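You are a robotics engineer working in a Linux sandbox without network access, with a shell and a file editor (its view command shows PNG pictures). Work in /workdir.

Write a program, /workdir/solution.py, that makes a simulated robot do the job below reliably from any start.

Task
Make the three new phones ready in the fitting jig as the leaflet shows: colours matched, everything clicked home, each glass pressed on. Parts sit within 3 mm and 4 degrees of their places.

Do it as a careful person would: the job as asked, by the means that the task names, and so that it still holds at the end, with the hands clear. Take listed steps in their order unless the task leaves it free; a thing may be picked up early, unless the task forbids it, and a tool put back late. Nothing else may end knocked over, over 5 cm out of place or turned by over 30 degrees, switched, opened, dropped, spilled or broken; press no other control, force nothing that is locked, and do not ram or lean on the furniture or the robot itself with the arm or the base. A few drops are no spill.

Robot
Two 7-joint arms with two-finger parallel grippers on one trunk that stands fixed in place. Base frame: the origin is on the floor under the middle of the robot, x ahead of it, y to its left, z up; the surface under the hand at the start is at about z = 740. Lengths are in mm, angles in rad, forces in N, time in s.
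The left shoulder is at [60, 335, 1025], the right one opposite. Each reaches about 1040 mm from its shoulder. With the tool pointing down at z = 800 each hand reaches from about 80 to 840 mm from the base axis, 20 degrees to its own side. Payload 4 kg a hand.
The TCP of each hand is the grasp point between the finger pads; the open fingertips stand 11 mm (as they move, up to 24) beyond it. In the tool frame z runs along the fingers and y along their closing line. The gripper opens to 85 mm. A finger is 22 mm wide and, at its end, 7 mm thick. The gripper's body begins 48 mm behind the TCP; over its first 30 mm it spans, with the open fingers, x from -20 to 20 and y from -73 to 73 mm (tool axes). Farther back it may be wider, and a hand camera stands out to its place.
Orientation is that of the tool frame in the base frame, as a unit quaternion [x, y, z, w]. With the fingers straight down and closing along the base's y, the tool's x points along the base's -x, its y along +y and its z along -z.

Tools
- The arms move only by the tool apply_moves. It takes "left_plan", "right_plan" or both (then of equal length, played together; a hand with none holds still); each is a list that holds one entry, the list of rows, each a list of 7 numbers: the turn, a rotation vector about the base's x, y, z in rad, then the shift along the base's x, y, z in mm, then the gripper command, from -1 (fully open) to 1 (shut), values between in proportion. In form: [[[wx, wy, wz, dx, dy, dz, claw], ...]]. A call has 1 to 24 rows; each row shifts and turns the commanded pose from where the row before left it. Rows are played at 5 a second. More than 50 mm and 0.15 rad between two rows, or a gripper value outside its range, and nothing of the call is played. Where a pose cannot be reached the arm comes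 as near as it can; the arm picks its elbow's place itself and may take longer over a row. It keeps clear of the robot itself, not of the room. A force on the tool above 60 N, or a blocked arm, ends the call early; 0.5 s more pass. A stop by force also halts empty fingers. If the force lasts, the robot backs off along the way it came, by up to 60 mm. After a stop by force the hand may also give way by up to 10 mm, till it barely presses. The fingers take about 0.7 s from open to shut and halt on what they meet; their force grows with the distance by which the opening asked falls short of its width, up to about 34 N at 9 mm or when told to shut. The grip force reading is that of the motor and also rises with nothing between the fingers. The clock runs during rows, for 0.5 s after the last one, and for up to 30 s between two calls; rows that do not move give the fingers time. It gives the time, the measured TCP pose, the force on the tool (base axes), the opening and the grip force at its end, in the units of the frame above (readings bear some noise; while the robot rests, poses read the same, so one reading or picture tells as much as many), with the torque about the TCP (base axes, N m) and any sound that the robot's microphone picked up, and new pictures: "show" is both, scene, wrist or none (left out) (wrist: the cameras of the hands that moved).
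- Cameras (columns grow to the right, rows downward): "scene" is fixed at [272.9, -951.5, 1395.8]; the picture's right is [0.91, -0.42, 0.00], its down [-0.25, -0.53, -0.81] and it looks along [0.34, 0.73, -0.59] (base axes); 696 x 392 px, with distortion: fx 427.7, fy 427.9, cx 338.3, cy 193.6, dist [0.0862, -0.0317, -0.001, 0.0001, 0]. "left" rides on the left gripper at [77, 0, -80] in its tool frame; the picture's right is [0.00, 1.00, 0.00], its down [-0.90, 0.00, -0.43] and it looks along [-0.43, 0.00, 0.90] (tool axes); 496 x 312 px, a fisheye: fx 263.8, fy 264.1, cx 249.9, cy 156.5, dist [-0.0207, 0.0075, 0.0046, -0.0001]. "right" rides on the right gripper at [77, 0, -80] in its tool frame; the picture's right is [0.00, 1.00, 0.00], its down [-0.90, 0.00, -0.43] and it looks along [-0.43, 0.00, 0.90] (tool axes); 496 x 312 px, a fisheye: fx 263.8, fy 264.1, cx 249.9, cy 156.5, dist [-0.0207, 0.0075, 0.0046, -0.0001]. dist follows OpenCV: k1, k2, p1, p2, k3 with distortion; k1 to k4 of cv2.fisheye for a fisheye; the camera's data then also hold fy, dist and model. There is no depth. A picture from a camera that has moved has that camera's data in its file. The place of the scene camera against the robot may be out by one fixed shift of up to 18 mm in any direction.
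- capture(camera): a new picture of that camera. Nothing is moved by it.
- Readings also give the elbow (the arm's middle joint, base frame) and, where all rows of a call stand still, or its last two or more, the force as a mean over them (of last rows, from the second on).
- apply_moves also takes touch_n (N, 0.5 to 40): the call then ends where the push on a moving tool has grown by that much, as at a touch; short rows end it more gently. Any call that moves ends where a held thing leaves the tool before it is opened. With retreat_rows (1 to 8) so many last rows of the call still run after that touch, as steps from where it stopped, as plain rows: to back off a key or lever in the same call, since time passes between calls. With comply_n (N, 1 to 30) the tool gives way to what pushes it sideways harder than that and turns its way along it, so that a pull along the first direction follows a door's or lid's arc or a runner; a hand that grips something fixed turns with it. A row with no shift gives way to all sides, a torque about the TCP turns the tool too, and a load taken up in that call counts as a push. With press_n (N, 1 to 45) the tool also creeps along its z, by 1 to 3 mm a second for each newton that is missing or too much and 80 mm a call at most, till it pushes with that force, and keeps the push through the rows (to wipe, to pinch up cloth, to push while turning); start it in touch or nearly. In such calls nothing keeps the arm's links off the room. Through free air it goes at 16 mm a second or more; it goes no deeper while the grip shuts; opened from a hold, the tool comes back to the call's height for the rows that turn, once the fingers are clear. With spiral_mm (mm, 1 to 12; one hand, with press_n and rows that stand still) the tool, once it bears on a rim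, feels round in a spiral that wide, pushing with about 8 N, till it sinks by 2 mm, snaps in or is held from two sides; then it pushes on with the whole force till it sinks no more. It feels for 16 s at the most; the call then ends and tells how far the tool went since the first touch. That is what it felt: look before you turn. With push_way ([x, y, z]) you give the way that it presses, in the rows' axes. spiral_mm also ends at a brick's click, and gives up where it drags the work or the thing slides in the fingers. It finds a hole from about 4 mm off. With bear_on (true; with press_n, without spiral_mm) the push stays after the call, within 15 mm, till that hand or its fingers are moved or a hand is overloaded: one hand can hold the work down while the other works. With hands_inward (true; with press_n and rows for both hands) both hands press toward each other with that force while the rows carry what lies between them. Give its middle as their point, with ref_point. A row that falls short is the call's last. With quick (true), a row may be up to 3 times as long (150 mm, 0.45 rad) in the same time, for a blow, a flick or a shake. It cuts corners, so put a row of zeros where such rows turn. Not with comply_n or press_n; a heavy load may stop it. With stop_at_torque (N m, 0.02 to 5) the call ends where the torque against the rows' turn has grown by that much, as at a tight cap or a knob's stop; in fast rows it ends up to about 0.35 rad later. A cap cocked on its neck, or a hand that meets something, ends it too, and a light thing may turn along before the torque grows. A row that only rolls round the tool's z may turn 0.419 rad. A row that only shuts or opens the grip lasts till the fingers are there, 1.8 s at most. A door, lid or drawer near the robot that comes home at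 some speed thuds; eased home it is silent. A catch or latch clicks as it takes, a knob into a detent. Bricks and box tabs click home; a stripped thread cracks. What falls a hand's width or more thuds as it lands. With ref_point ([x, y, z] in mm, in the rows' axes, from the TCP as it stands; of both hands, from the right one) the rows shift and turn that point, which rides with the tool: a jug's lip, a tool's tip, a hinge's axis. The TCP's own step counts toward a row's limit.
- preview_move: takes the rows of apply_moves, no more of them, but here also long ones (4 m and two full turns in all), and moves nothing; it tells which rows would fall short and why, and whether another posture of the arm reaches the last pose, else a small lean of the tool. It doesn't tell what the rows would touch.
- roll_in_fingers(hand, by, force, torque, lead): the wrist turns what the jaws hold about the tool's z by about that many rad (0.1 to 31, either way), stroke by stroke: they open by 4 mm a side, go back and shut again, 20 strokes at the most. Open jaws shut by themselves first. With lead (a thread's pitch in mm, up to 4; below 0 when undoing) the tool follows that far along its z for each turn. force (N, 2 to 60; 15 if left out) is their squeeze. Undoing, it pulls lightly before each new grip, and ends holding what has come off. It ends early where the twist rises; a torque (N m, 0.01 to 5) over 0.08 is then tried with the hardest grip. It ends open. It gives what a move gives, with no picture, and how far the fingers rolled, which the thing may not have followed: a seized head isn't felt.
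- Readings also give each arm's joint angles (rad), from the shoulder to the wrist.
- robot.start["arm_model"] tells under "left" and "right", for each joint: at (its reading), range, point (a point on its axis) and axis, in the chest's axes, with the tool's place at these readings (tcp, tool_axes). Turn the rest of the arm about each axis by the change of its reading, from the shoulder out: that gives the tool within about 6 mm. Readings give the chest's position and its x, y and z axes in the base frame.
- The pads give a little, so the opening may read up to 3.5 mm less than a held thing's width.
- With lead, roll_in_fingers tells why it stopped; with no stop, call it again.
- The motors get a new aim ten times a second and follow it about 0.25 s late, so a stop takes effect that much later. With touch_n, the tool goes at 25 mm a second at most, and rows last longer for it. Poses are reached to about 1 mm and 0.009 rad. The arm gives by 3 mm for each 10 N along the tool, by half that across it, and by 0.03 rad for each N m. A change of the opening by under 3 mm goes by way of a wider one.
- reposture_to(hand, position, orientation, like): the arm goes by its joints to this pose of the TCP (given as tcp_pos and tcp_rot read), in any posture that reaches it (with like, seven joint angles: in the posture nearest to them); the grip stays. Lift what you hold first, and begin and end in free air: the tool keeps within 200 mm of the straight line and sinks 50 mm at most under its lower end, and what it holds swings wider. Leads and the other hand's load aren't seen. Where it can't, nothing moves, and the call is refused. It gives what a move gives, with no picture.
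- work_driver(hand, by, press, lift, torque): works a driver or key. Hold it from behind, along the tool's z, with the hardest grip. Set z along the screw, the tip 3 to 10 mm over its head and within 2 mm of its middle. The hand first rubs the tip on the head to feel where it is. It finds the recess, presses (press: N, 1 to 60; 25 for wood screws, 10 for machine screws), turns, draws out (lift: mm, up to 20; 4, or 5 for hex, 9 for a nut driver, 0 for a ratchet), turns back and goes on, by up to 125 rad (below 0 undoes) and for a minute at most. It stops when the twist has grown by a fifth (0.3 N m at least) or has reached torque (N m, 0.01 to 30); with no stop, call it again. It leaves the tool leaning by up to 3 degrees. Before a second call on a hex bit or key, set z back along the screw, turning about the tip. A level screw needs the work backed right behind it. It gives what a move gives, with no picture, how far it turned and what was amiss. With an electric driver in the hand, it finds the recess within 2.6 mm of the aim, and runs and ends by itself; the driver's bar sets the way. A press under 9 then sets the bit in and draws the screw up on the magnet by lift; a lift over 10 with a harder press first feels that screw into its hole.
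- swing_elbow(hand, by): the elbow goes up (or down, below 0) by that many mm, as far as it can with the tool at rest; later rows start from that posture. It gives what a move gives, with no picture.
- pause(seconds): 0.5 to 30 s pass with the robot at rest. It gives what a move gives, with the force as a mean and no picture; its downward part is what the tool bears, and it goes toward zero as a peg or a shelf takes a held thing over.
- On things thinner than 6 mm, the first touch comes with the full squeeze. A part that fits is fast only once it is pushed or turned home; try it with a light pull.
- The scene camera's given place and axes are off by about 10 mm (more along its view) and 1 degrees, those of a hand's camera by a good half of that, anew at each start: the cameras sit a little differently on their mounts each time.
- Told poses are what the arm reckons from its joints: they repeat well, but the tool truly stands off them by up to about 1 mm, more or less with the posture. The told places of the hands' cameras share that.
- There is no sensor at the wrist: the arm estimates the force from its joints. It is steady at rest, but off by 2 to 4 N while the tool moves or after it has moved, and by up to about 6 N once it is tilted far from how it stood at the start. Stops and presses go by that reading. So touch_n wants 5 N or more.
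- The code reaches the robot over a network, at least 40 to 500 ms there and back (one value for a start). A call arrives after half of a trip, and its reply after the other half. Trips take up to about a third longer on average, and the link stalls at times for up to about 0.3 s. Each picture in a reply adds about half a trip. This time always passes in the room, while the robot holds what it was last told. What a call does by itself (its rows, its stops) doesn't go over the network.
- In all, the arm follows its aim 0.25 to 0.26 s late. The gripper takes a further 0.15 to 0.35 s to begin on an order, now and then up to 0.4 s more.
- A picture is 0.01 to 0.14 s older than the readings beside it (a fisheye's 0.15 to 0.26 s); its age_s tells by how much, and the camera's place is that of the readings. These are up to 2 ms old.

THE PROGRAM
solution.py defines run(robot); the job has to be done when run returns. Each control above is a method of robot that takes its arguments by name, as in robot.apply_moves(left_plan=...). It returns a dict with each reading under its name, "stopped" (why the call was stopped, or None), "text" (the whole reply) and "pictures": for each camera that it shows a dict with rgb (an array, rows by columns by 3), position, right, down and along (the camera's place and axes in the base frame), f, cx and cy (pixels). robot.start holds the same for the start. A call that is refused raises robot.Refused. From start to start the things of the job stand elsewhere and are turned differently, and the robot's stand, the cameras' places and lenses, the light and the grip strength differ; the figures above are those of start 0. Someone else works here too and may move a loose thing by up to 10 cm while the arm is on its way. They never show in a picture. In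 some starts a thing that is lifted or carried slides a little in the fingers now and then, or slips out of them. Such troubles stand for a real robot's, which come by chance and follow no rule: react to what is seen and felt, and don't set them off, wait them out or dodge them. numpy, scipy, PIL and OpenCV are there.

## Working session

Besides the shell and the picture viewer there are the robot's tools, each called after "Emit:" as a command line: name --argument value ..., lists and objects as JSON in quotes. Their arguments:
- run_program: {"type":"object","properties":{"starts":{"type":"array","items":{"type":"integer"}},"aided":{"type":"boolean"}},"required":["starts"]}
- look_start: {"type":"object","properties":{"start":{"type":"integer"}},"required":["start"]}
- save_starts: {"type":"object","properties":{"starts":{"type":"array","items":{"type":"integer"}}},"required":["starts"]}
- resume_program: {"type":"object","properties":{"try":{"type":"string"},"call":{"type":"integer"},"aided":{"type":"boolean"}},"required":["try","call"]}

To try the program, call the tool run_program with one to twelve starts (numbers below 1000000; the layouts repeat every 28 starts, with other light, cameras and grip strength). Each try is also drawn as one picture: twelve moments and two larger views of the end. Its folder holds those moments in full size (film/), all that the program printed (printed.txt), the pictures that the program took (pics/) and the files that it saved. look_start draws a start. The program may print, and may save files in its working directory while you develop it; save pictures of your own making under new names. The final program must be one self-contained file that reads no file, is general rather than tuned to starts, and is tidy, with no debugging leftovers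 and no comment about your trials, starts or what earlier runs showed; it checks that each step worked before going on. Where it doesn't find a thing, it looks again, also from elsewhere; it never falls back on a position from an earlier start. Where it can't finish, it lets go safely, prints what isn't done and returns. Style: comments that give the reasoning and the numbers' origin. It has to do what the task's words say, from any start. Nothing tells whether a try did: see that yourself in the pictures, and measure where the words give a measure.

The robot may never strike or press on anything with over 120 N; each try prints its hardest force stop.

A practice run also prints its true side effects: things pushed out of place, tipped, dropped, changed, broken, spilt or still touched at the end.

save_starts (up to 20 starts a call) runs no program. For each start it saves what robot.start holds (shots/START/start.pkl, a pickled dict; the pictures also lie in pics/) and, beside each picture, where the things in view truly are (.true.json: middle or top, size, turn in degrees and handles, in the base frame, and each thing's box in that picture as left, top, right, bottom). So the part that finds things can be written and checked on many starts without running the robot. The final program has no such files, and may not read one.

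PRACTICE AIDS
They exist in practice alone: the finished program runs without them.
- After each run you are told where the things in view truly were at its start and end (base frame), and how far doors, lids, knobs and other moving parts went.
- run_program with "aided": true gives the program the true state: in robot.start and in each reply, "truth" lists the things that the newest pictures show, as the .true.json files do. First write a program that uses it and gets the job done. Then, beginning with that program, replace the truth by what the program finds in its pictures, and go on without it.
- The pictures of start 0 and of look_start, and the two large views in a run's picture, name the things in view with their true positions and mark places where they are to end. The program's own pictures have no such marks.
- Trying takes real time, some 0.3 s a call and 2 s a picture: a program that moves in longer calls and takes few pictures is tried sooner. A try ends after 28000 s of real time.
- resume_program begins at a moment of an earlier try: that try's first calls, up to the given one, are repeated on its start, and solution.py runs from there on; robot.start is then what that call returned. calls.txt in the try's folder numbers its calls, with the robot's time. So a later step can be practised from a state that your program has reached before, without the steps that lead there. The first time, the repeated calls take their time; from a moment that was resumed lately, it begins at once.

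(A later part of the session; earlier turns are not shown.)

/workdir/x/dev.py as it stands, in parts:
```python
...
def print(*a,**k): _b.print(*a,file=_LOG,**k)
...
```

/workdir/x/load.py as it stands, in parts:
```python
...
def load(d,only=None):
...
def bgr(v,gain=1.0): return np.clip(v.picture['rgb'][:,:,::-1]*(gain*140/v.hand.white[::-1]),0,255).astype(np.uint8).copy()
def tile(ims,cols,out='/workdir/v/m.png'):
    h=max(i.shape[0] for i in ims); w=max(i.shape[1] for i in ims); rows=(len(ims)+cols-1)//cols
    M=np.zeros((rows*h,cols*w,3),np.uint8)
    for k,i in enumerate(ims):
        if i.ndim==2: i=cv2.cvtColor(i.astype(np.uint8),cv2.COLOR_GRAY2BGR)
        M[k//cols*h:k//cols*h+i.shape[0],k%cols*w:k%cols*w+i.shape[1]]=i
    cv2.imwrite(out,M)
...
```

```bash
cd /workdir; awk '/^== glass -> blue/{f=1} /^== glass -> green/{f=0} f' runs/016_start28/log.txt | cut -c1-230 | head -48; cat > x/tr.py <<'EOF'
import pickle,sys,glob,numpy as np
d,a,b=sys.argv[1],int(sys.argv[2]),int(sys.argv[3]); c=np.array(eval(sys.argv[4])); r=float(sys.argv[5]) if len(sys.argv)>5 else 45
for n in range(a,b+1):
    x=pickle.load(open(f'{d}/p{n:03d}.pkl','rb'))
    print(n,x['by'][2] if len(x['by'])>2 else '',x['reading']['time'],' | '.join(f"{t['name'].split()[-1]} {[int(v) for v in t['centre']]} y{t['yaw']:.0f} t{t['tilt']} z{t.get('foot_top_z')}" for t in x['truth'] or [] if np.linalg.norm(np.array(t['centre'][:2])-c)<r))
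EOF
python3 - <<'EOF'
import pickle
x=pickle.load(open('/workdir/runs/016_start35/p095.pkl','rb'))
for t in x['truth']:
    if 'glass' in t['name'] or 'jig' in t['name']: print(t)
EOF
```

```text
== glass -> blue t=989.2 pic 103
   p103 find True glass [ 720.8 -462.8  747.5] y-1.0 t0.0 | true-est [0.2 0.8 0. ] yaw -1 tilt 0
   took right w2.0 pitch 0 tool yaw -181 glass [ 719.7 -463.   748.9] y-1.3 t0.0 | true-est [ 1.3  1.  -1.4] yaw -1 tilt 0
      >> r t 1027.0 [ 707.7 -434.4  825.1] ['stopped in row 7 (right hand): the held thing left the tool; the commanded pose is now the measured one']
Setback: the right hand fell short of its goal (stopped in row 7 (right hand): the held thing left the tool; the commanded pose is now the measured one).
   release [ 707.7 -434.5  797.2] y-166.9 t0.2 F [-0.9, 1.4, -0.2] w0.0 heard ''
== glass -> blue t=1030.3 pic 105
   p105 find True glass [ 719.4 -462.8  748.5] y-1.9 t0.0 | true-est [ 0.6  0.8 -1. ] yaw -1 tilt 0
   took right w2.0 pitch 0 tool yaw -181 glass [ 719.2 -462.8  748.4] y-1.4 t0.0 | true-est [ 0.8  0.8 -0.9] yaw -1 tilt 0
   p107 in hand [-1.2 -0.5 -5.8] [-0.2 18.5  4.5] | true-est [ 0.3  1.4 -0.6] yaw 180 tilt 1
      >> r t 1062.2 [ 572.2 -115.5  798.1] ['TOUCH']
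   touch err [-0.1  0.1  2.6] rot [ 3.8 -1.5 -2.7] F [-1.0, 1.4, 2.3]
      >> r t 1081.4 [ 570.5 -114.4  795.9] ['the right tool went since the first touch: [-2.7, 0.6, -1.2]', 'heard: pop, pop']
   release [ 570.3 -114.6  762.1] y0.4 t0.8 F [1.3, -1.1, 8.4] w2.0 heard 'heard: pop, pop'
      >> r t 1082.7 [ 570.1 -114.   796.2] ['heard: snap']
   p108 lies [7.  5.8] glass [ 565.4 -113.8  767.6] y179.3 t0.0 | true-est [ 4.6  0.8 -6.1] yaw 181 tilt 0
Setback: the glass does not lie right.
== glass -> blue t=1090.5 pic 109
   p109 find True glass [ 568.9 -114.   762.2] y-179.9 t0.0 | true-est [ 1.1  1.  -0.7] yaw 181 tilt 0
   took right w2.0 pitch 0 tool yaw -179 glass [ 568.6 -114.   761.7] y-179.5 t0.0 | true-est [ 1.4  1.  -0.2] yaw 181 tilt 0
   p111 in hand [-1.3 -0.4 -0. ] [ 0.  -0.   1.5] | true-est [-0.5  0.5  0.3] yaw 0 tilt 1
      >> r t 1127.3 [ 573.5 -115.7  795.8] ['TOUCH']
   touch err [0.5 0.  6.1] rot [ 8.  -2.   4.3] F [0.6, 0.7, 0.3]
      >> r t 1146.5 [ 573.6 -112.7  794.7] ['the right tool went since the first touch: [-1.1, 3.1, 0.7]']
   release [ 572.3 -112.9  766.7] y1.8 t0.5 F [-3.2, 0.5, 7.2] w2.0 heard ''
   p112 lies [ 5.2 -0.5] glass [ 570.9 -117.2  761.3] y4.8 t0.0 | true-est [0.1 1.2 0.2] yaw 5 tilt 0
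Setback: the glass did not click home.
== glass -> blue t=1155.6 pic 113
   p113 find True glass [ 567.1 -118.1  768.1] y5.0 t0.0 | true-est [ 3.9  2.1 -6.6] yaw 5 tilt 0
Setback: the glass has moved.
== glass -> blue t=1168.2 pic 115
   p115 find True glass [ 565.6 -119.1  772.5] y5.4 t0.0 | true-est [  5.4   3.1 -11. ] yaw 5 tilt 0
Setback: the glass has moved.
== glass -> blue t=1180.4 pic 117
   p117 find True glass [ 565.4 -119.3  773.1] y-174.5 t0.0 | true-est [  5.6   3.3 -11.6] yaw 5 tilt 0
Setback: the glass has moved.
== glass -> blue t=1198.2 pic 119
   p119 find True glass [ 571.1 -117.2  762.9] y5.0 t0.0 | true-est [-0.1  1.2 -1.4] yaw 5 tilt 0
   took right w2.0 pitch 0 tool yaw 4 glass [ 572.2 -117.1  759.5] y4.2 t0.0 | true-est [-1.2  1.1  2. ] yaw 5 tilt 0
   p121 in hand [-1.3 -0.2  2.3] [0.  6.6 2.1] | true-est [-0.7  0.8  0.8] yaw 0 tilt 0
      >> r t 1228.3 [ 573.9 -115.8  794.2] ['TOUCH']
   touch err [1.1 0.1 6.7] rot [-2.   2.6  2.9] F [-0.8, 1.4, 1.2]
      >> r t 1247.5 [ 576.6 -111.9  792.9] ['the right tool went since the first touch: [1.8, 2.8, 0.5]']
   release [ 575.4 -111.9  767.2] y0.5 t0.6 F [-2.4, 0.7, 6.4] w2.0 heard ''
   p122 lies [5.9 1.8] glass [ 573.3 -110.8  763.6] y-179.6 t0.0 | true-est [-0.3 -0.2  1.9] yaw 1 tilt 7
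Setback: the glass did not click home.
== glass -> blue t=1256.9 pic 123
   p123 find True glass [ 572.  -110.6  763.6] y-179.5 t7.4 | true-est [0.9 0.8 1.9] yaw 1 tilt 7
{'name': 'screen glass', 'centre': [570.0, -66.0, 771.0], 'size': [52.0, 117.0, 19.0], 'yaw': 90.0, 'tilt': 0, 'foot_top_z': [762.0, 781.0]}
{'name': 'screen glass', 'centre': [727.0, -392.0, 757.0], 'size': [52.0, 117.0, 19.0], 'yaw': 7.0, 'tilt': 0, 'foot_top_z': [748.0, 767.0]}
{'name': 'screen glass', 'centre': [714.0, -507.0, 754.0], 'size': [52.0, 117.0, 19.0], 'yaw': -106.0, 'tilt': 7, 'foot_top_z': [740.0, 768.0]}
```

```bash
cd /workdir; python3 x/tr.py runs/016_start28 105 113 "(573,-115)" 30 | cut -c1-330; echo; awk '/^== glass -> green/{f=1} /^== pin/{f=0} f' runs/016_start37/log.txt | cut -c1-230 | head -34; echo;  python3 x/tr.py runs/016_start37 98 112 "(573,-115)" 30 | cut -c1-330
```

```text
105 take_part 1033.9 case [579, -115, 755] y-90 t0 z[752.0, 759.0] | phone [572, -115, 758] y-90 t0 z[754.0, 762.0] | bumper [572, -115, 762] y90 t0 z[759.0, 764.0]
106 g 1039.9 case [579, -115, 755] y-90 t0 z[752.0, 759.0] | phone [572, -115, 758] y-90 t0 z[754.0, 762.0] | bumper [572, -115, 762] y90 t0 z[759.0, 764.0]
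107 g 1056.0 case [579, -115, 755] y-90 t0 z[752.0, 759.0] | glass [570, -117, 781] y90 t1 z[771.0, 791.0] | phone [572, -115, 758] y-90 t0 z[754.0, 762.0] | bumper [572, -115, 762] y90 t0 z[759.0, 764.0]
108 g 1086.4 case [578, -115, 755] y-90 t0 z[752.0, 759.0] | glass [570, -113, 771] y91 t0 z[762.0, 781.0] | phone [571, -115, 758] y-89 t0 z[754.0, 762.0] | bumper [571, -115, 762] y91 t1 z[759.0, 765.0]
109 take_part 1100.5 case [578, -115, 755] y-90 t0 z[752.0, 759.0] | glass [570, -113, 771] y91 t0 z[762.0, 781.0] | phone [571, -115, 758] y-89 t0 z[754.0, 762.0] | bumper [571, -115, 762] y91 t1 z[759.0, 765.0]
110 g 1105.4 case [578, -115, 755] y-90 t0 z[752.0, 759.0] | glass [570, -113, 771] y91 t0 z[762.0, 781.0] | phone [571, -115, 758] y-89 t0 z[754.0, 762.0] | bumper [571, -115, 762] y91 t1 z[759.0, 765.0]
111 g 1121.3 case [578, -115, 755] y-90 t0 z[752.0, 759.0] | glass [569, -116, 787] y-90 t1 z[777.0, 797.0] | phone [571, -115, 758] y-90 t0 z[754.0, 762.0] | bumper [568, -118, 772] y-86 t10 z[762.0, 782.0]
112 g 1151.6 case [579, -115, 755] y-90 t0 z[752.0, 759.0] | glass [571, -116, 771] y-85 t0 z[762.0, 781.0] | phone [572, -115, 758] y-90 t0 z[754.0, 762.0] | bumper [571, -114, 765] y-84 t0 z[762.0, 767.0]
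113 take_part 1159.2 case [579, -115, 755] y-90 t0 z[752.0, 759.0] | glass [571, -116, 771] y-85 t0 z[762.0, 781.0] | phone [572, -115, 758] y-90 t0 z[754.0, 762.0] | bumper [571, -114, 765] y-84 t0 z[762.0, 767.0]

== glass -> green t=698.2 pic 91
   p91 find True glass [ 707.5 -477.7  739.2] y0.3 t0.0 | true-est [ 0.5 -0.3  0.3] yaw 180 tilt 0
   took right w2.0 pitch 0 tool yaw -180 glass [ 707.2 -477.9  739.5] y0.0 t0.0 | true-est [ 0.8 -0.1 -0. ] yaw 180 tilt 0
   p93 in hand [-2.1 -0.3  1.5] [-0.2 97.   1.1] | true-est [-0.1  0.9 -1.6] yaw 0 tilt 0
      >> r t 729.0 [ 571.7 -114.6  794.1] ['TOUCH']
   touch err [0.5 0.  5.8] rot [-0.3  9.   2.8] F [0.0, 3.1, 0.6]
      >> r t 747.0 [ 570.8 -114.2  789.6] ['the right tool went since the first touch: [-1.1, 0.0, -1.0]', 'stopped in row 5 (right hand): it sank and bears again, or is held from two sides; the commanded pose is now the measured 
   release [ 571.3 -114.5  763.1] y2.6 t0.1 F [-1.2, 1.1, 1.7] w2.0 heard ''
   p94 lies [ 1.5 -0.4] glass [ 572.6 -114.9  761.4] y-178.8 t0.0 | true-est [ 0.4 -0.1  0.1] yaw 2 tilt 0
   pushed [ 571.7 -115.   763.5] heard ''
   p95 lies [ 1.9 -0.7] glass [ 572.9 -114.9  761.1] y1.4 t0.0 | true-est [ 0.1 -0.1  0.4] yaw 1 tilt 0
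   pushed [ 539.7 -114.9  763.5] heard ''
   p96 lies [2.8 0.1] glass [ 573.9 -114.8  761.9] y1.6 t0.0 | true-est [-0.9 -0.2 -0.4] yaw 1 tilt 0
   pushed [ 603.7 -115.   763.5] heard ''
   p97 lies [1.1 2.2] glass [ 572.2 -114.9  764. ] y0.9 t0.0 | true-est [ 0.8 -0.1 -2.5] yaw 1 tilt 0
Setback: the glass did not click home.
== glass -> green t=782.8 pic 98
   p98 find True glass [ 573.1 -114.4  763. ] y1.9 t0.0 | true-est [-0.1 -0.6 -1.5] yaw 1 tilt 0
   took right w2.0 pitch 0 tool yaw 1 glass [ 573.  -114.9  761.5] y1.2 t0.0 | true-est [ 0.  -0.1 -0. ] yaw 1 tilt 0
   p100 in hand [-1.7 -0.7  2.5] [-0.1 88.4 14.4] | true-est [ 1.  1. -1.] yaw 0 tilt 0
      >> r t 800.9 [ 571.5 -113.5  795.1] ['TOUCH']
   touch err [0.4 0.8 7.8] rot [6.  4.3 0.4] F [-0.6, 1.7, 0.9]
      >> r t 802.5 [ 572.3 -113.8  789.2] ['heard: pop']
   release [ 572.6 -114.3  763.7] y0.0 t0.7 F [-3.0, 0.6, 13.1] w2.4 heard 'heard: pop'
      >> r t 803.5 [ 572.2 -113.7  789.5] ['heard: snap']
      >> r t 805.2 [ 572.  -113.8  789.3] ['heard: pop']
   p101 lies [ 5.2 -0.7] glass [ 573.6 -111.8  761.1] y-1.9 t0.0 | true-est [-0.6 -0.2  1.4] yaw -2 tilt 2
Setback: the glass does not lie right.
== glass -> green t=809.3 pic 102
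   p102 find True glass [ 573.8 -112.1  761.4] y178.4 t0.0 | true-est [-0.8  0.1  1.1] yaw -2 tilt 2
   took right w2.0 pitch 0 tool yaw -182 glass [ 572.3 -111.5  763.1] y178.0 t0.0 | true-est [ 0.7 -0.5 -0.6] yaw -2 tilt 2
   p104 in hand [-1.   0.2 -3.2] [ 0.   6.3 -4.2] | true-est [-0.6 -0.  -0.4] yaw 180 tilt 0
      >> r t 839.7 [ 572.6 -115.2  794.1] ['TOUCH']
   touch err [0.1 0.  1.1] rot [ 2.  -1.7 -2.5] F [-0.3, 0.9, 2.1]

98 take_part 784.8 glass [573, -115, 771] y-89 t0 z[762.0, 781.0] | case [580, -115, 755] y-90 t0 z[752.0, 759.0] | phone [573, -115, 758] y-89 t0 z[754.0, 762.0] | bumper [573, -115, 762] y91 t0 z[759.0, 764.0]
99 g 788.5 glass [573, -115, 771] y-89 t0 z[762.0, 781.0] | case [580, -115, 755] y-90 t0 z[752.0, 759.0] | phone [573, -115, 758] y-89 t0 z[754.0, 762.0] | bumper [573, -115, 762] y91 t0 z[759.0, 764.0]
100 g 796.8 glass [572, -114, 789] y-90 t0 z[779.0, 798.0] | case [580, -115, 755] y-90 t0 z[752.0, 759.0] | phone [573, -115, 758] y-89 t0 z[754.0, 762.0] | bumper [573, -115, 762] y91 t0 z[759.0, 764.0]
101 g 806.6 glass [573, -112, 772] y-92 t2 z[762.0, 783.0] | case [580, -115, 755] y-90 t0 z[752.0, 759.0] | phone [573, -115, 758] y-90 t0 z[753.0, 762.0] | bumper [573, -115, 762] y91 t0 z[759.0, 764.0]
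102 take_part 812.3 glass [573, -112, 772] y-92 t2 z[762.0, 783.0] | case [580, -115, 755] y-90 t0 z[752.0, 759.0] | phone [573, -115, 758] y-90 t0 z[753.0, 762.0] | bumper [573, -115, 762] y91 t0 z[759.0, 764.0]
103 g 821.4 glass [573, -112, 772] y-92 t2 z[762.0, 783.0] | case [580, -115, 755] y-90 t0 z[752.0, 759.0] | phone [573, -115, 758] y-90 t0 z[753.0, 762.0] | bumper [573, -115, 762] y91 t0 z[759.0, 764.0]
104 g 834.9 glass [570, -114, 784] y90 t0 z[774.0, 794.0] | case [580, -115, 755] y-90 t0 z[752.0, 759.0] | phone [573, -115, 758] y-90 t0 z[753.0, 762.0] | bumper [573, -115, 762] y91 t0 z[759.0, 764.0]
105 g 845.4 glass [572, -115, 771] y90 t0 z[762.0, 780.0] | case [580, -115, 755] y-90 t0 z[752.0, 759.0] | phone [573, -115, 758] y-90 t0 z[753.0, 762.0] | bumper [572, -115, 762] y91 t0 z[759.0, 764.0]
106 g 855.5 glass [572, -115, 771] y90 t0 z[762.0, 780.0] | case [580, -114, 755] y-90 t0 z[752.0, 759.0] | phone [572, -114, 758] y-90 t0 z[753.0, 762.0] | bumper [572, -114, 762] y91 t0 z[759.0, 764.0]
107 g 865.9 glass [572, -115, 771] y90 t0 z[762.0, 780.0] | case [580, -114, 755] y-90 t0 z[752.0, 759.0] | phone [573, -114, 758] y-90 t0 z[753.0, 762.0] | bumper [572, -114, 762] y91 t0 z[759.0, 764.0]
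108 g 876.7 glass [572, -115, 771] y90 t0 z[762.0, 780.0] | case [580, -115, 755] y-90 t0 z[752.0, 759.0] | phone [573, -114, 758] y-90 t0 z[753.0, 762.0] | bumper [572, -115, 762] y91 t0 z[759.0, 764.0]
109 take_part 880.3 glass [572, -115, 771] y90 t0 z[762.0, 780.0] | case [580, -115, 755] y-90 t0 z[752.0, 759.0] | phone [573, -114, 758] y-90 t0 z[753.0, 762.0] | bumper [572, -115, 762] y91 t0 z[759.0, 764.0]
110 g 884.1 glass [572, -115, 771] y90 t0 z[762.0, 780.0] | case [580, -115, 755] y-90 t0 z[752.0, 759.0] | phone [573, -114, 758] y-90 t0 z[753.0, 762.0] | bumper [572, -115, 762] y91 t0 z[759.0, 764.0]
111 g 892.1 glass [570, -115, 787] y90 t1 z[777.0, 797.0] | case [579, -115, 755] y-90 t0 z[752.0, 759.0] | phone [572, -115, 758] y-90 t0 z[753.0, 762.0] | bumper [572, -115, 762] y91 t0 z[759.0, 764.0]
112 g 916.0 glass [575, -118, 771] y89 t0 z[762.0, 781.0] | case [580, -115, 755] y-90 t0 z[752.0, 759.0] | phone [573, -116, 758] y-90 t0 z[754.0, 762.0] | bumper [573, -116, 763] y90 t0 z[760.0, 765.0]
```

View /workdir/v/ph27.png

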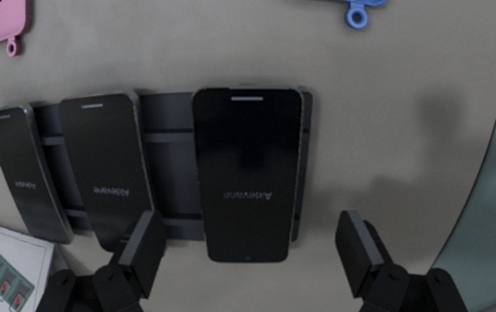

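```bash
cd /workdir; ls runs | head -40; ls runs/001*/ runs/001*/pics | head -60; ls runs/002*/pics | head -30
```

```text
002_start1
003_start0
004_start0
005_start2
006_start2
007_start2
008_start2
009_start2
010_start2
011_start2
012_start28
013_start29
013_start31
013_start32
013_start34
013_start36
013_start38
013_start43
013_start45
013_start46
013_start47
014_start35
014_start36
015_start35
015_start36
016_start28
016_start29
016_start30
016_start35
016_start36
016_start37
000_left.json
000_left.png
000_right.json
000_right.png
000_scene.json
000_scene.pngls: cannot access 'runs/001*/': No such file or directory
ls: cannot access 'runs/001*/pics': No such file or directory
```

```bash
cd /workdir; ls runs/002_start1 runs/003_start0 runs/003_start0/pics runs/004_start0/pics; cat runs/003_start0/calls.txt | cut -c1-150 | head -30
```

```text
runs/002_start1:
pics

runs/003_start0:
calls.txt
film
film.png
leaf0.pkl
leaf0.png
leaf1.pkl
leaf1.png
leaf2.pkl
leaf2.png
leaf3.pkl
leaf3.png
leaf4.pkl
leaf4.png
leaf5.pkl
leaf5.png
leaf6.pkl
leaf6.png
pics
printed.txt
solution.py

runs/003_start0/pics:
000_left.json
000_left.png
000_right.json
000_right.png
000_scene.json
000_scene.png
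003_right.json
003_right.png
006_right.json
006_right.png
008_right.json
008_right.png
010_right.json
010_right.png
013_right.json
013_right.png
015_right.json
015_right.png
018_right.json
018_right.png

runs/004_start0/pics:
000_left.json
000_left.png
000_right.json
000_right.png
000_scene.json
000_scene.png
003_right.json
003_right.png
006_right.json
006_right.png
008_right.json
008_right.png
011_right.json
011_right.png
013_right.json
013_right.png
015_right.json
015_right.png
018_right.json
018_right.png
020_right.json
020_right.png
023_right.json
023_right.png
026_right.json
026_right.png
028_right.json
028_right.png
031_right.json
031_right.png
033_right.json
033_right.png
036_right.json
036_right.png
038_right.json
038_right.png
041_right.json
041_right.png
045_left.json
045_left.png
047_left.json
047_left.png
049_left.json
049_left.png
052_left.json
052_left.png
055_left.json
055_left.png
057_left.json
057_left.png
060_left.json
060_left.png
064_left.json
064_left.png
1 1.8 s apply_moves
2 4.2 s apply_moves
3 4.5 s capture
4 6.8 s apply_moves
5 7.2 s capture
6 9.2 s apply_moves
7 9.6 s capture
8 11.7 s apply_moves
9 12.1 s capture
10 14.0 s apply_moves
11 14.4 s capture
12 16.5 s apply_moves
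13 16.9 s capture
14 18.8 s apply_moves
15 19.2 s capture
```

```bash
cd /workdir; python3 - <<'EOF'
import cv2,numpy as np
ims=[cv2.imread(f'runs/003_start0/leaf{k}.png') for k in range(7)]
print([i.shape for i in ims])
ims=[cv2.resize(i,(744,468),interpolation=cv2.INTER_CUBIC) for i in ims[:6]]
cv2.imwrite('v/m.png',np.vstack([np.hstack(ims[k:k+2]) for k in (0,2,4)]))
EOF
```

```text
[(312, 496, 3), (312, 496, 3), (312, 496, 3), (312, 496, 3), (312, 496, 3), (312, 496, 3), (312, 496, 3)]
```

View /workdir/v/m.png

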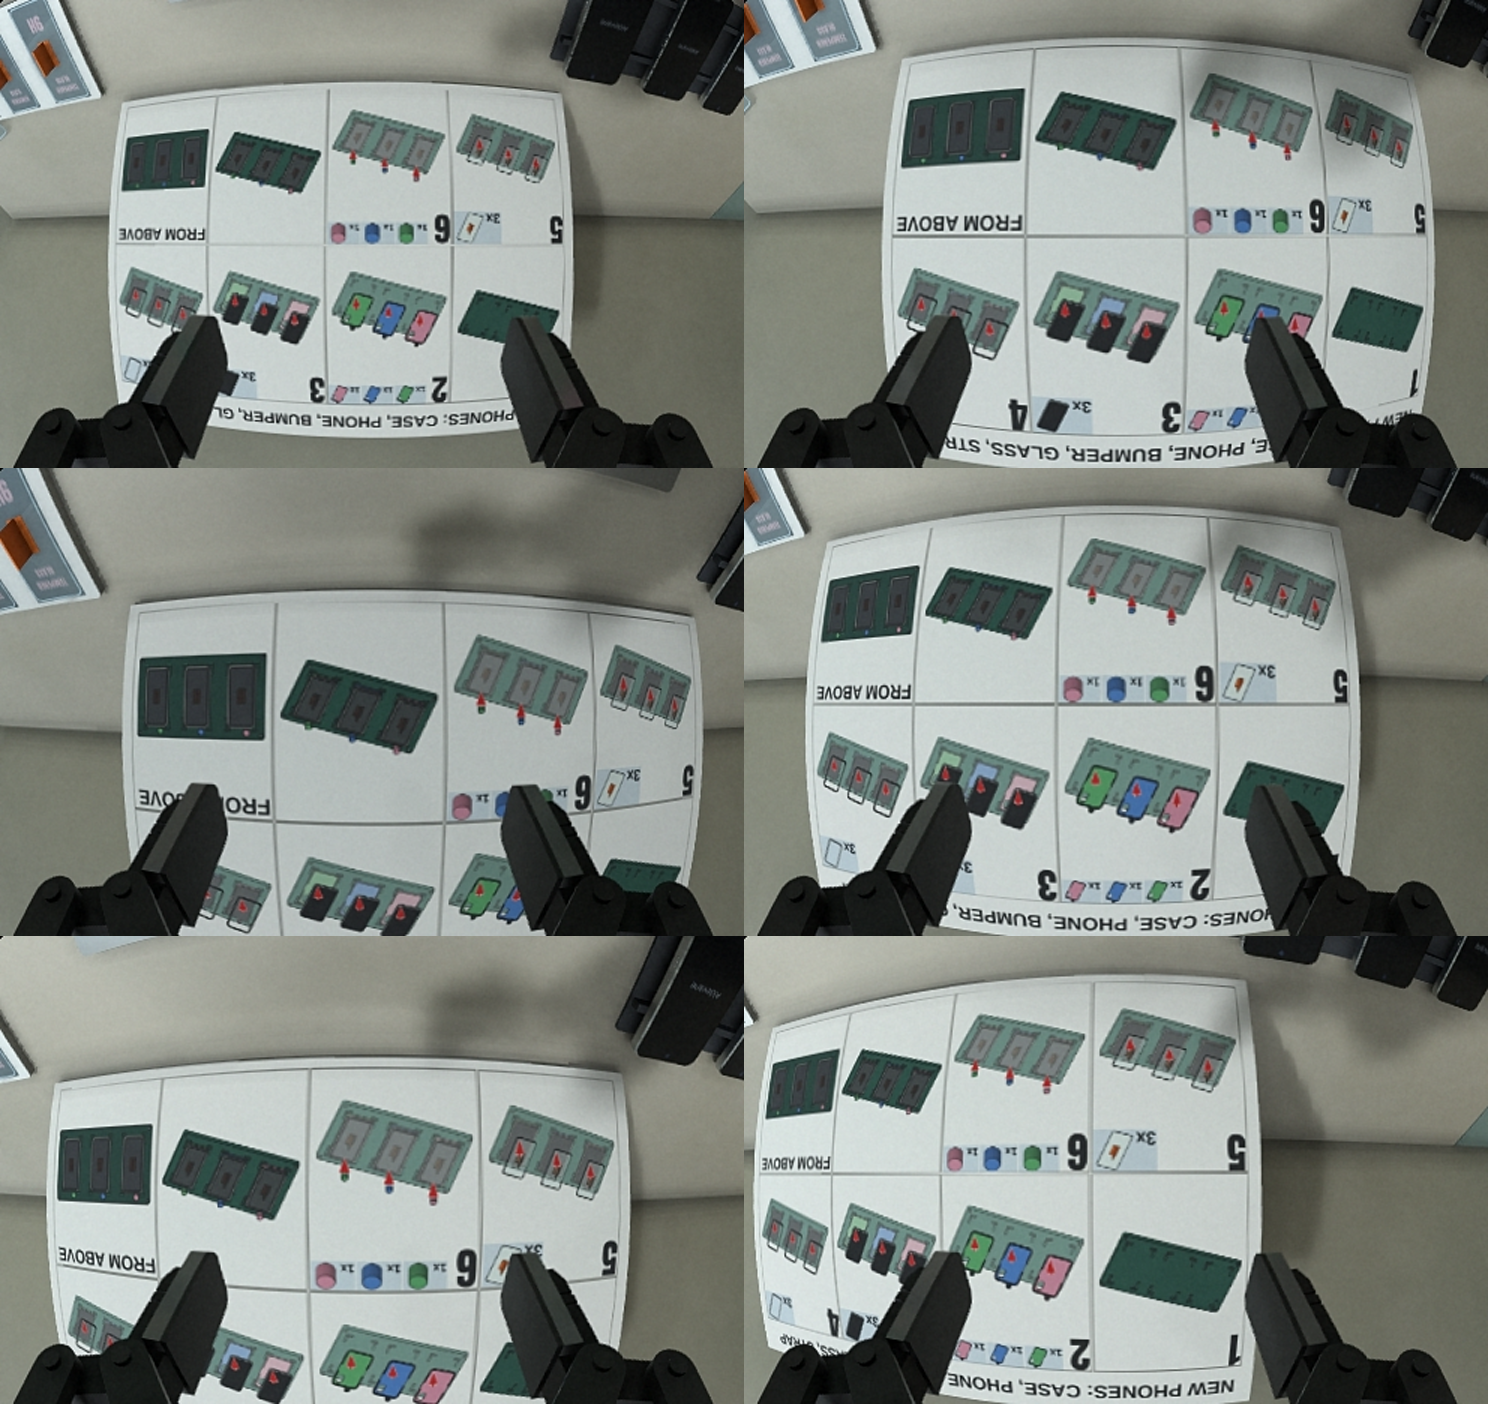

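```bash
cd /workdir; cat > t8.py <<'EOF'
exec(open('x/load.py').read())
ims=[]
for s,n in ((35,87),(35,98),(30,89),(30,96),(37,93),(28,107)):
    H,V=load(f'runs/016_start{s}'); v=V[n]
    ims.append(cv2.resize(bgr(v)[20:290,110:390],None,fx=1.8,fy=1.8,interpolation=cv2.INTER_CUBIC))
tile(ims,3)
EOF
python3 t8.py
```

```text
(no output)
```

View /workdir/v/m.png

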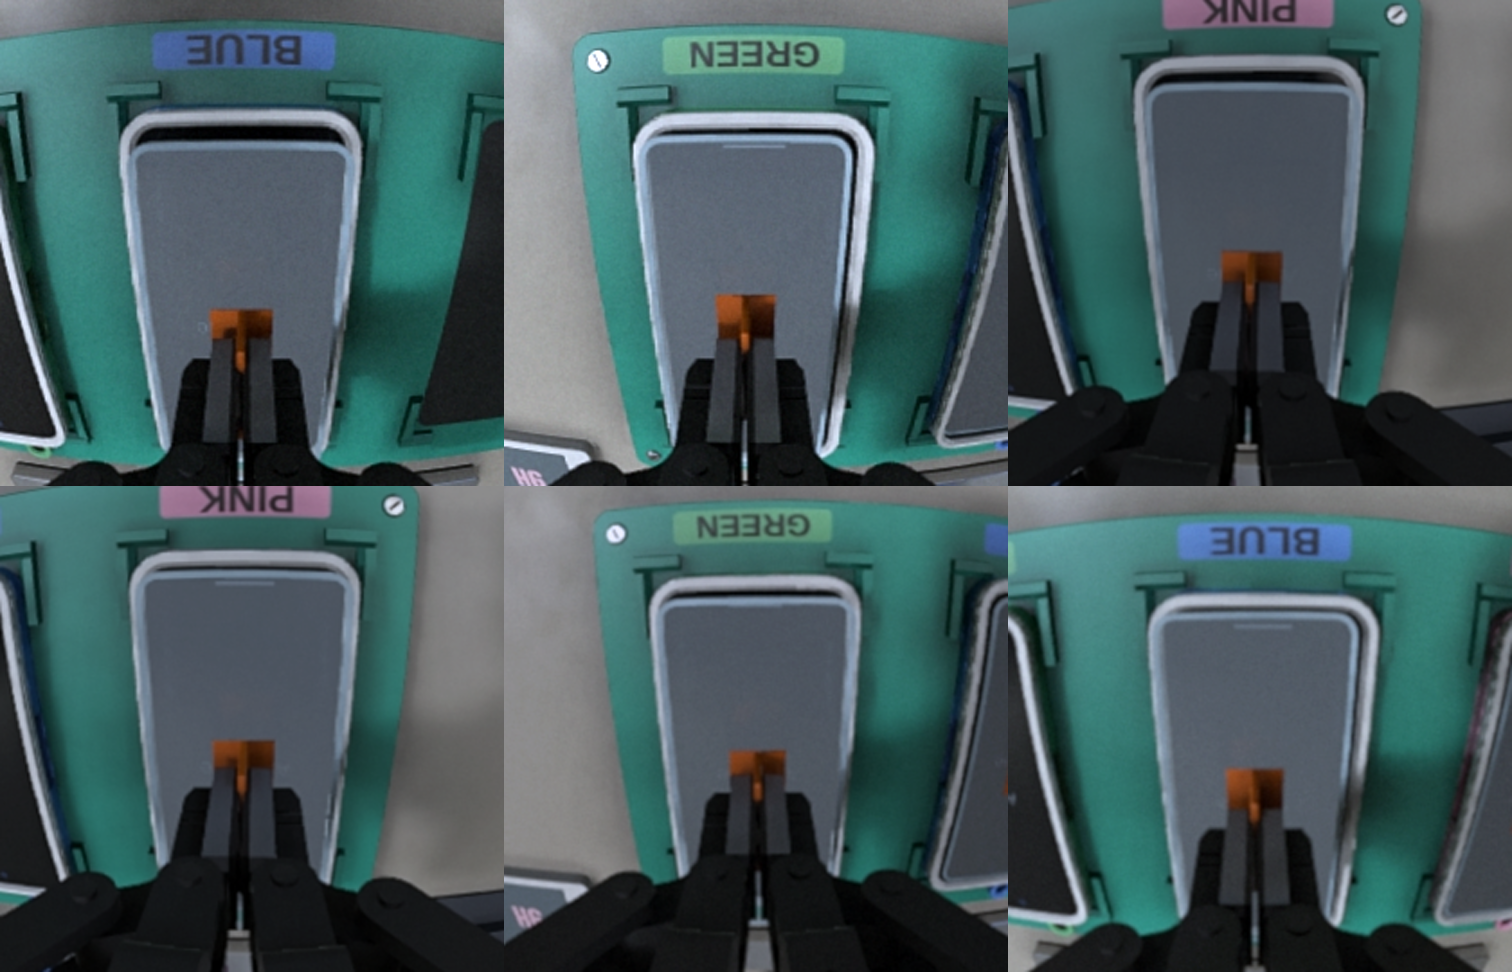

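```bash
cd /workdir; awk '/^== pink case/{f=1} /^== blue case/{f=0} f' runs/016_start35/log.txt | cut -c1-200 | head -16; echo; awk '/^== green case/{f=1} /^== phone/{f=0} f' runs/016_start36/log.txt | cut -c1-200; echo;  awk '/^== phone -> green/{f=1} /^== bumper/{f=0} f' runs/016_start29/log.txt | cut -c1-200 | head -36; echo; awk '/^== bumper -> blue/{f=1} /^== bumper -> green/{f=0} f' runs/016_start30/log.txt | cut -c1-200
```

```text
== pink case -> pink t=289.9 pic 45
   p45 find True pink case [548.2 141.8 740.1] y2.2 t4.6 | true-est [-1.8  1.1 -0.4] yaw 2 tilt 0
Setback: the fingers missed the pink case.
== pink case -> pink t=307.5 pic 47
   p47 find True pink case [548.3 134.5 740.5] y4.3 t3.3 | true-est [-0.9  0.1 -0.7] yaw 4 tilt 0
Setback: the fingers missed the pink case.
== pink case -> pink t=321.7 pic 49
   p49 find True pink case [548.2 125.3 740.5] y1.8 t0.0 | true-est [-0.7  1.5 -1. ] yaw 2 tilt 0
Setback: the fingers missed the pink case.
== pink case -> pink t=342.4 pic 51
   p51 find True pink case [546.9 122.2 740.5] y0.3 t0.0 | true-est [-0.4 -0.2 -1. ] yaw 0 tilt 0
Setback: the fingers met something over the pink case.
== pink case -> pink t=353.1 pic 53
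   p53 find True pink case [548.2 122.  740.5] y0.4 t0.0 | true-est [-1.7 -0.  -1. ] yaw 0 tilt 0
      >> l t 363.1 [520.8 121.3 765.8] ['TOUCH']
Setback: the fingers met something over the pink case.

== green case -> green t=685.4 pic 87
   p87 find True green case [452.3 307.7 738. ] y-15.0 t1.0 | true-est [-1.6  0.3  1.6] yaw -15 tilt 0
Setback: the fingers missed the green case.
== green case -> green t=705.1 pic 89
   p89 find True green case [451.2 306.8 739.9] y-14.4 t0.0 | true-est [-0.5 -0.9 -0.4] yaw -14 tilt 0
   took left w62.1 pitch 4 tool yaw -15 green case [452.5 306.8 739.9] y-14.4 t0.0 | true-est [-1.7 -1.  -0.4] yaw -14 tilt 0
   p91 in hand [-0.1 -0.1 -1.3] [ 0.   2.7 -6.5] | true-est [-0.8 -0.5  2.3] yaw -1 tilt 1
   touch err [-0.4  0.4 -2. ] rot [-3.8  2.7  2. ] F [-2.5, 1.5, 0.4]
   release [ 572.3 -115.3  750. ] y-0.0 t0.2 F [-4.7, 4.1, 9.1] w62.1 heard ''
   p92 lies [ 0.8 -1.4] green case [ 573.  -115.5  749.8] y0.1 t1.4 | true-est [-1.6  0.6  1.8] yaw 0 tilt 0

== phone -> green t=483.7 pic 69
   p69 find True phone [753.5 330.5 775.7] y-3.4 t12.8 | true-est [  7.6  -7.8 -24.7] yaw 0 tilt 0
Setback: the phone has moved.
== phone -> green t=493.0 pic 71
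   p71 find True phone [759.1 327.8 775.7] y-0.1 t0.0 | true-est [  2.9  -4.8 -24.8] yaw 0 tilt 0
Setback: the phone has moved.
== phone -> green t=505.4 pic 73
   p73 find True phone [762.4 326.9 775.7] y179.8 t0.0 | true-est [ -0.4  -3.9 -24.8] yaw 0 tilt 0
   p74 find True phone [764.4 327.  775.7] y179.3 t0.0 | true-est [ -2.4  -4.  -24.8] yaw 0 tilt 0
Setback: the phone has moved.
== phone -> green t=531.5 pic 76
CRASH Traceback (most recent call last):
  File "solution.py", line 2036, in guarded
    try: return step(*b)
                ~~~~^^^^
  File "solution.py", line 2007, in g
    r=f(*a,**k)
  File "solution.py", line 1596, in fit_part
    seat_part(room, max(known(), key=lambda thing: (
    ~~~~~~~~~^^^^^^^^^^^^^^^^^^^^^^^^^^^^^^^^^^^^^^^
        thing.overlaps(Loose(part, goal)),
        ^^^^^^^^^^^^^^^^^^^^^^^^^^^^^^^^^^
        any(thing.overlaps(other) for other in known() if other is not thing) * abs(np.sin(thing.pose.yaw - goal.yaw)),
        ^^^^^^^^^^^^^^^^^^^^^^^^^^^^^^^^^^^^^^^^^^^^^^^^^^^^^^^^^^^^^^^^^^^^^^^^^^^^^^^^^^^^^^^^^^^^^^^^^^^^^^^^^^^^^^^
        -flat_distance(thing.pose.p, goal.p))), colour)
        ^^^^^^^^^^^^^^^^^^^^^^^^^^^^^^^^^^^^^^^^^^^^^^^
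  File "solution.py", line 1555, in seat_part
    hold = take_part(room, thing, lambda hand: room.bay(hand, colour, part))
  File "solution.py", line 2007, in g
    r=f(*a,**k)
  File "solution.py", line 1463, in take_part
    look_for(room, thing, plan_part(room, thing, goal_for))
    ~~~~~~~~^^^^^^^^^^^^^^^^^^^^^^^^^^^^^^^^^^^^^^^^^^^^^^^
  File "solution.py", line 1451, in look_for
    for pose in [hand.drawn_in(hold.tool.raised(70))] * bool(hold) + poses:
                               ^^^^^^^^^

== bumper -> blue t=504.4 pic 73
   p73 find True bumper [ 562.4 -321.8  751. ] y0.0 t0.0 | true-est [ 1.6 -0.2  0.5] yaw 0 tilt 0
   took right w61.6 pitch 0 tool yaw -180 bumper [ 562.7 -321.8  751.1] y-0.1 t0.0 | true-est [ 1.3 -0.2  0.4] yaw 0 tilt 0
      >> r t 524.1 [ 564.2 -284.1  824.6] ['stopped in row 8 (right hand): the held thing left the tool; the commanded pose is now the measured one']
Setback: the right hand fell short of its goal (stopped in row 8 (right hand): the held thing left the tool; the commanded pose is now the measured one).
   release [ 564.3 -284.   805.9] y-158.4 t0.3 F [-1.4, 0.7, 0.2] w56.4 heard ''
== bumper -> blue t=526.9 pic 75
   p75 find True bumper [ 562.7 -289.9  751. ] y-163.1 t1.0 | true-est [ 1.3 -0.2  0.5] yaw 17 tilt 0
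Setback: the fingers missed the bumper.
== bumper -> blue t=539.1 pic 77
   p77 find True bumper [ 562.  -286.9  751.1] y-163.3 t0.0 | true-est [ 2.  -0.1  0.4] yaw 17 tilt 0
   took right w61.6 pitch 0 tool yaw -163 bumper [ 562.1 -286.4  751.1] y-163.3 t0.0 | true-est [ 1.9 -0.6  0.4] yaw 17 tilt 0
      >> r t 553.4 [ 562.3 -283.9  825.3] ['stopped in row 5 (right hand): the held thing left the tool; the commanded pose is now the measured one']
Setback: the right hand fell short of its goal (stopped in row 5 (right hand): the held thing left the tool; the commanded pose is now the measured one).
   release [ 562.3 -283.8  806.6] y-162.4 t0.3 F [-1.0, -0.4, -0.9] w54.8 heard ''
== bumper -> blue t=556.1 pic 79
   p79 find True bumper [ 562.  -278.8  752.1] y-163.7 t0.8 | true-est [ 1.9 -0.1 -0.6] yaw 16 tilt 0
   took right w61.9 pitch 0 tool yaw -164 bumper [ 562.3 -278.8  752.1] y-163.7 t0.0 | true-est [ 1.7 -0.2 -0.6] yaw 16 tilt 0
   p81 in hand [ 0.  -0.6 -0. ] [-0.   0.1  1.7] | true-est [ 0.6  0.3 -0.6] yaw 180 tilt 1
      >> r t 579.9 [570.7 -15.4 779.3] ['heard: snap', 'TOUCH']
   touch err [-0.  -0.4  1.6] rot [-2.   2.1 -2.1] F [-2.4, 1.2, -0.8]
   release [572.3 -15.  760.2] y-0.1 t0.4 F [-6.0, -3.1, 16.3] w61.9 heard 'heard: snap'
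   p82 lies [1.6 0. ] bumper [572.3 -15.3 759. ] y-0.1 t0.0 | true-est [0.7 1.3 0.5] yaw 180 tilt 0
```

```bash
cd /workdir; awk '/^== park pink/{f=1} /^== park blue/{f=0} f' runs/016_start36/log.txt | grep -v "find False" | cut -c1-170 | head -70
```

```text
== park pink t=70.2 pic 24
   p24 button score 0.56 near [670.  34.] [668.3  34.5 753.8] y-75.5 t13.0| true-est [-2.  -1.4 -0.8] yaw -77 tilt 8
   plan left pick 12 put 0 goal [694.3  69.4 757. ] y0.0 t0.0
   took w14.1
      >> l t 134.2 [695.8  76.2 788.3] ['TOUCH']
      >> l t 136.9 [695.8  77.5 788.2] ['TOUCH']
      >> l t 139.8 [695.3  73.9 788.2] ['TOUCH']
      >> l t 142.9 [697.4  75.7 788.4] ['TOUCH']
      >> l t 145.9 [693.4  75.6 788.3] ['TOUCH']
      >> l t 149.1 [696.1  78.9 787.9] ['TOUCH']
      >> l t 151.9 [695.2  72.6 788.5] ['TOUCH']
      >> l t 154.4 [694.1  78.2 788.1] ['TOUCH']
      >> l t 156.9 [697.6  77.9 788.1] ['TOUCH']
      >> l t 159.8 [693.5  73.9 788.4] ['TOUCH']
      >> l t 163.0 [697.1  74.1 788.5] ['TOUCH']
      >> l t 164.8 [697.1  74.1 788.5] ['TOUCH']
   release [696.2  67.6 764.3] y-0.0 t0.4 F [-0.7, -0.3, 1.1] w14.1 heard ''
   p28 button score 0.49 near [696.2  67.6] [685.1  73.7 757.8] y-174.5 t85.6| true-est [ 2.8 -5.1 -0.5] yaw -53 tilt 91
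   no plan
   plan left pick 3 put 20 goal [420.   60.  749.4] y0.0 t63.0
   took w15.6
   release [419.9  59.8 748.4] y0.0 t63.0 F [-2.4, 2.0, 0.7] w15.6 heard ''
   p32 button score 0.47 near [419.9  59.8] [414.5  67.4 746.4] y-95.7 t90.0| true-est [-0.5  0.3  0.6] yaw 176 tilt 90
   no plan
   plan left pick 8 put 19 goal [420.   60.  749.4] y30.6 t63.0
   took w14.1
   release [419.9  60.  749.6] y30.5 t63.0 F [-1.3, 2.5, 3.4] w14.1 heard ''
   p36 button score 0.55 near [419.9  60. ] [423.3  62.1 746.6] y101.8 t87.1| true-est [5.7 0.1 0.6] yaw 2 tilt 90
   no plan
   plan left pick 5 put 19 goal [420.   60.  749.4] y-30.6 t63.0
   took w15.3
   release [419.6  59.4 750.2] y-30.2 t62.8 F [-2.8, 1.4, 3.0] w15.3 heard ''
Setback: the pink strap would not stand in the holder.
== park pink t=307.2 pic 40
   p40 button score 0.48 near [419.6  59.4] [416.8  65.8 747.9] y-105.1 t88.4| true-est [ 0.1  0.6 -0.8] yaw 171 tilt 90
   no plan
   plan left pick 6 put 19 goal [420.   60.  749.4] y51.8 t63.0
   took w13.5
      >> l t 344.6 [417.7  61.  774.1] ['TOUCH']
   release [420.3  60.  750.9] y52.0 t63.2 F [-0.9, 0.9, 2.4] w13.5 heard ''
   p44 button score 0.52 near [420.3  60. ] [417.8  52.9 747.1] y71.0 t87.7| true-est [4.9 3.5 0. ] yaw 26 tilt 90
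   no plan
   plan left pick 13 put 31 goal [420.   60.  749.9] y-180.0 t43.0
   took w14.7
   release [418.9  59.8 751.5] y179.9 t42.9 F [-3.0, 2.3, 3.5] w14.4 heard ''
   p48 button score 0.54 near [418.9  59.8] [425.2  40.9 747.1] y-120.3 t171.6| true-est [-1.   0.7 -0.1] yaw 82 tilt 176
   no plan
   no plan
Setback: the pink strap's button cannot be gripped where it lies.
== park pink t=411.0 pic 51
   p51 button score 0.52 near [425.2  40.9] [425.4  41.9 747.5] y-120.0 t3.2| true-est [-1.6  0.2  5.5] yaw 82 tilt 176
   plan left pick 3 put 0 goal [694.3  69.4 757. ] y0.0 t0.0
      >> l t 428.5 [424.5  42.3 772.8] ['stopped in row 1 (left hand): the held thing left the tool; the commanded pose is now the measured one']
Setback: the left hand was stopped as it rose (stopped in row 1 (left hand): the held thing left the tool; the commanded pose is now the measured one).
   release [420.2  39.8 749.9] y-120.1 t2.9 F [-0.7, 1.3, -1.6] w14.7 heard ''
== park pink t=440.2 pic 55
   p55 button score 0.50 near [420.2  39.8] [418.2  43.2 748.2] y-120.0 t1.5| true-est [-0.3 -0.3  5.8] yaw 79 tilt 174
   plan left pick 1 put 0 goal [694.3  69.4 757. ] y0.0 t0.0
   took w14.4
   release [694.6  69.5 758.3] y-0.0 t0.3 F [-2.7, 3.3, 2.7] w14.4 heard ''
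   p59 button score 0.51 near [694.6  69.5] [697.2  68.6 757.1] y15.0 t174.4| true-est [-0.9  0.5 -0.1] yaw 200 tilt 180
   no plan
   no plan
Setback: the pink strap's button cannot be gripped where it lies.
== park pink t=491.9 pic 62
   p62 button score 0.56 near [697.2  68.6] [696.6  69.  758.9] y15.1 t174.4| true-est [-0.4 -0.1 -1.9] yaw 200 tilt 180
   no plan
   no plan
Setback: the pink strap's button cannot be gripped where it lies.
== park pink t=2127.6 pic 260
```

```bash
cd /workdir; cat > t8.py <<'EOF'
exec(open('x/load.py').read())
ims=[]
for s,ns in ((35,(45,46,48)),(29,(69,70,71)),(30,(75,76)),(36,(88,))):
    H,V=load(f'runs/016_start{s}')
    for n in ns:
        v=V[n]; im=bgr(v); cv2.putText(im,f'{s} p{n} {v.tool.p} w{v.opening}',(4,14),0,0.45,(0,255,255),1); ims.append(im)
tile(ims,3)
EOF
python3 t8.py; python3 x/tr.py runs/016_start35 45 52 "(553,140)" 40 | cut -c1-200
```

```text
45 take_part 297.1 case [554, 143, 743] y-88 t0 z[740.0, 747.0]
46 g 300.4 case [554, 143, 743] y-88 t0 z[740.0, 747.0]
47 take_part 310.6 case [555, 135, 743] y-86 t0 z[740.0, 747.0]
48 g 314.3 case [555, 135, 743] y-86 t0 z[740.0, 747.0]
49 take_part 325.1 case [555, 127, 743] y-88 t0 z[740.0, 747.0]
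50 g 335.6 case [555, 127, 743] y-88 t0 z[740.0, 747.0]
51 take_part 345.5 case [554, 122, 743] y-90 t0 z[740.0, 747.0]
52 g 349.2 case [554, 122, 743] y-90 t0 z[740.0, 747.0]
```

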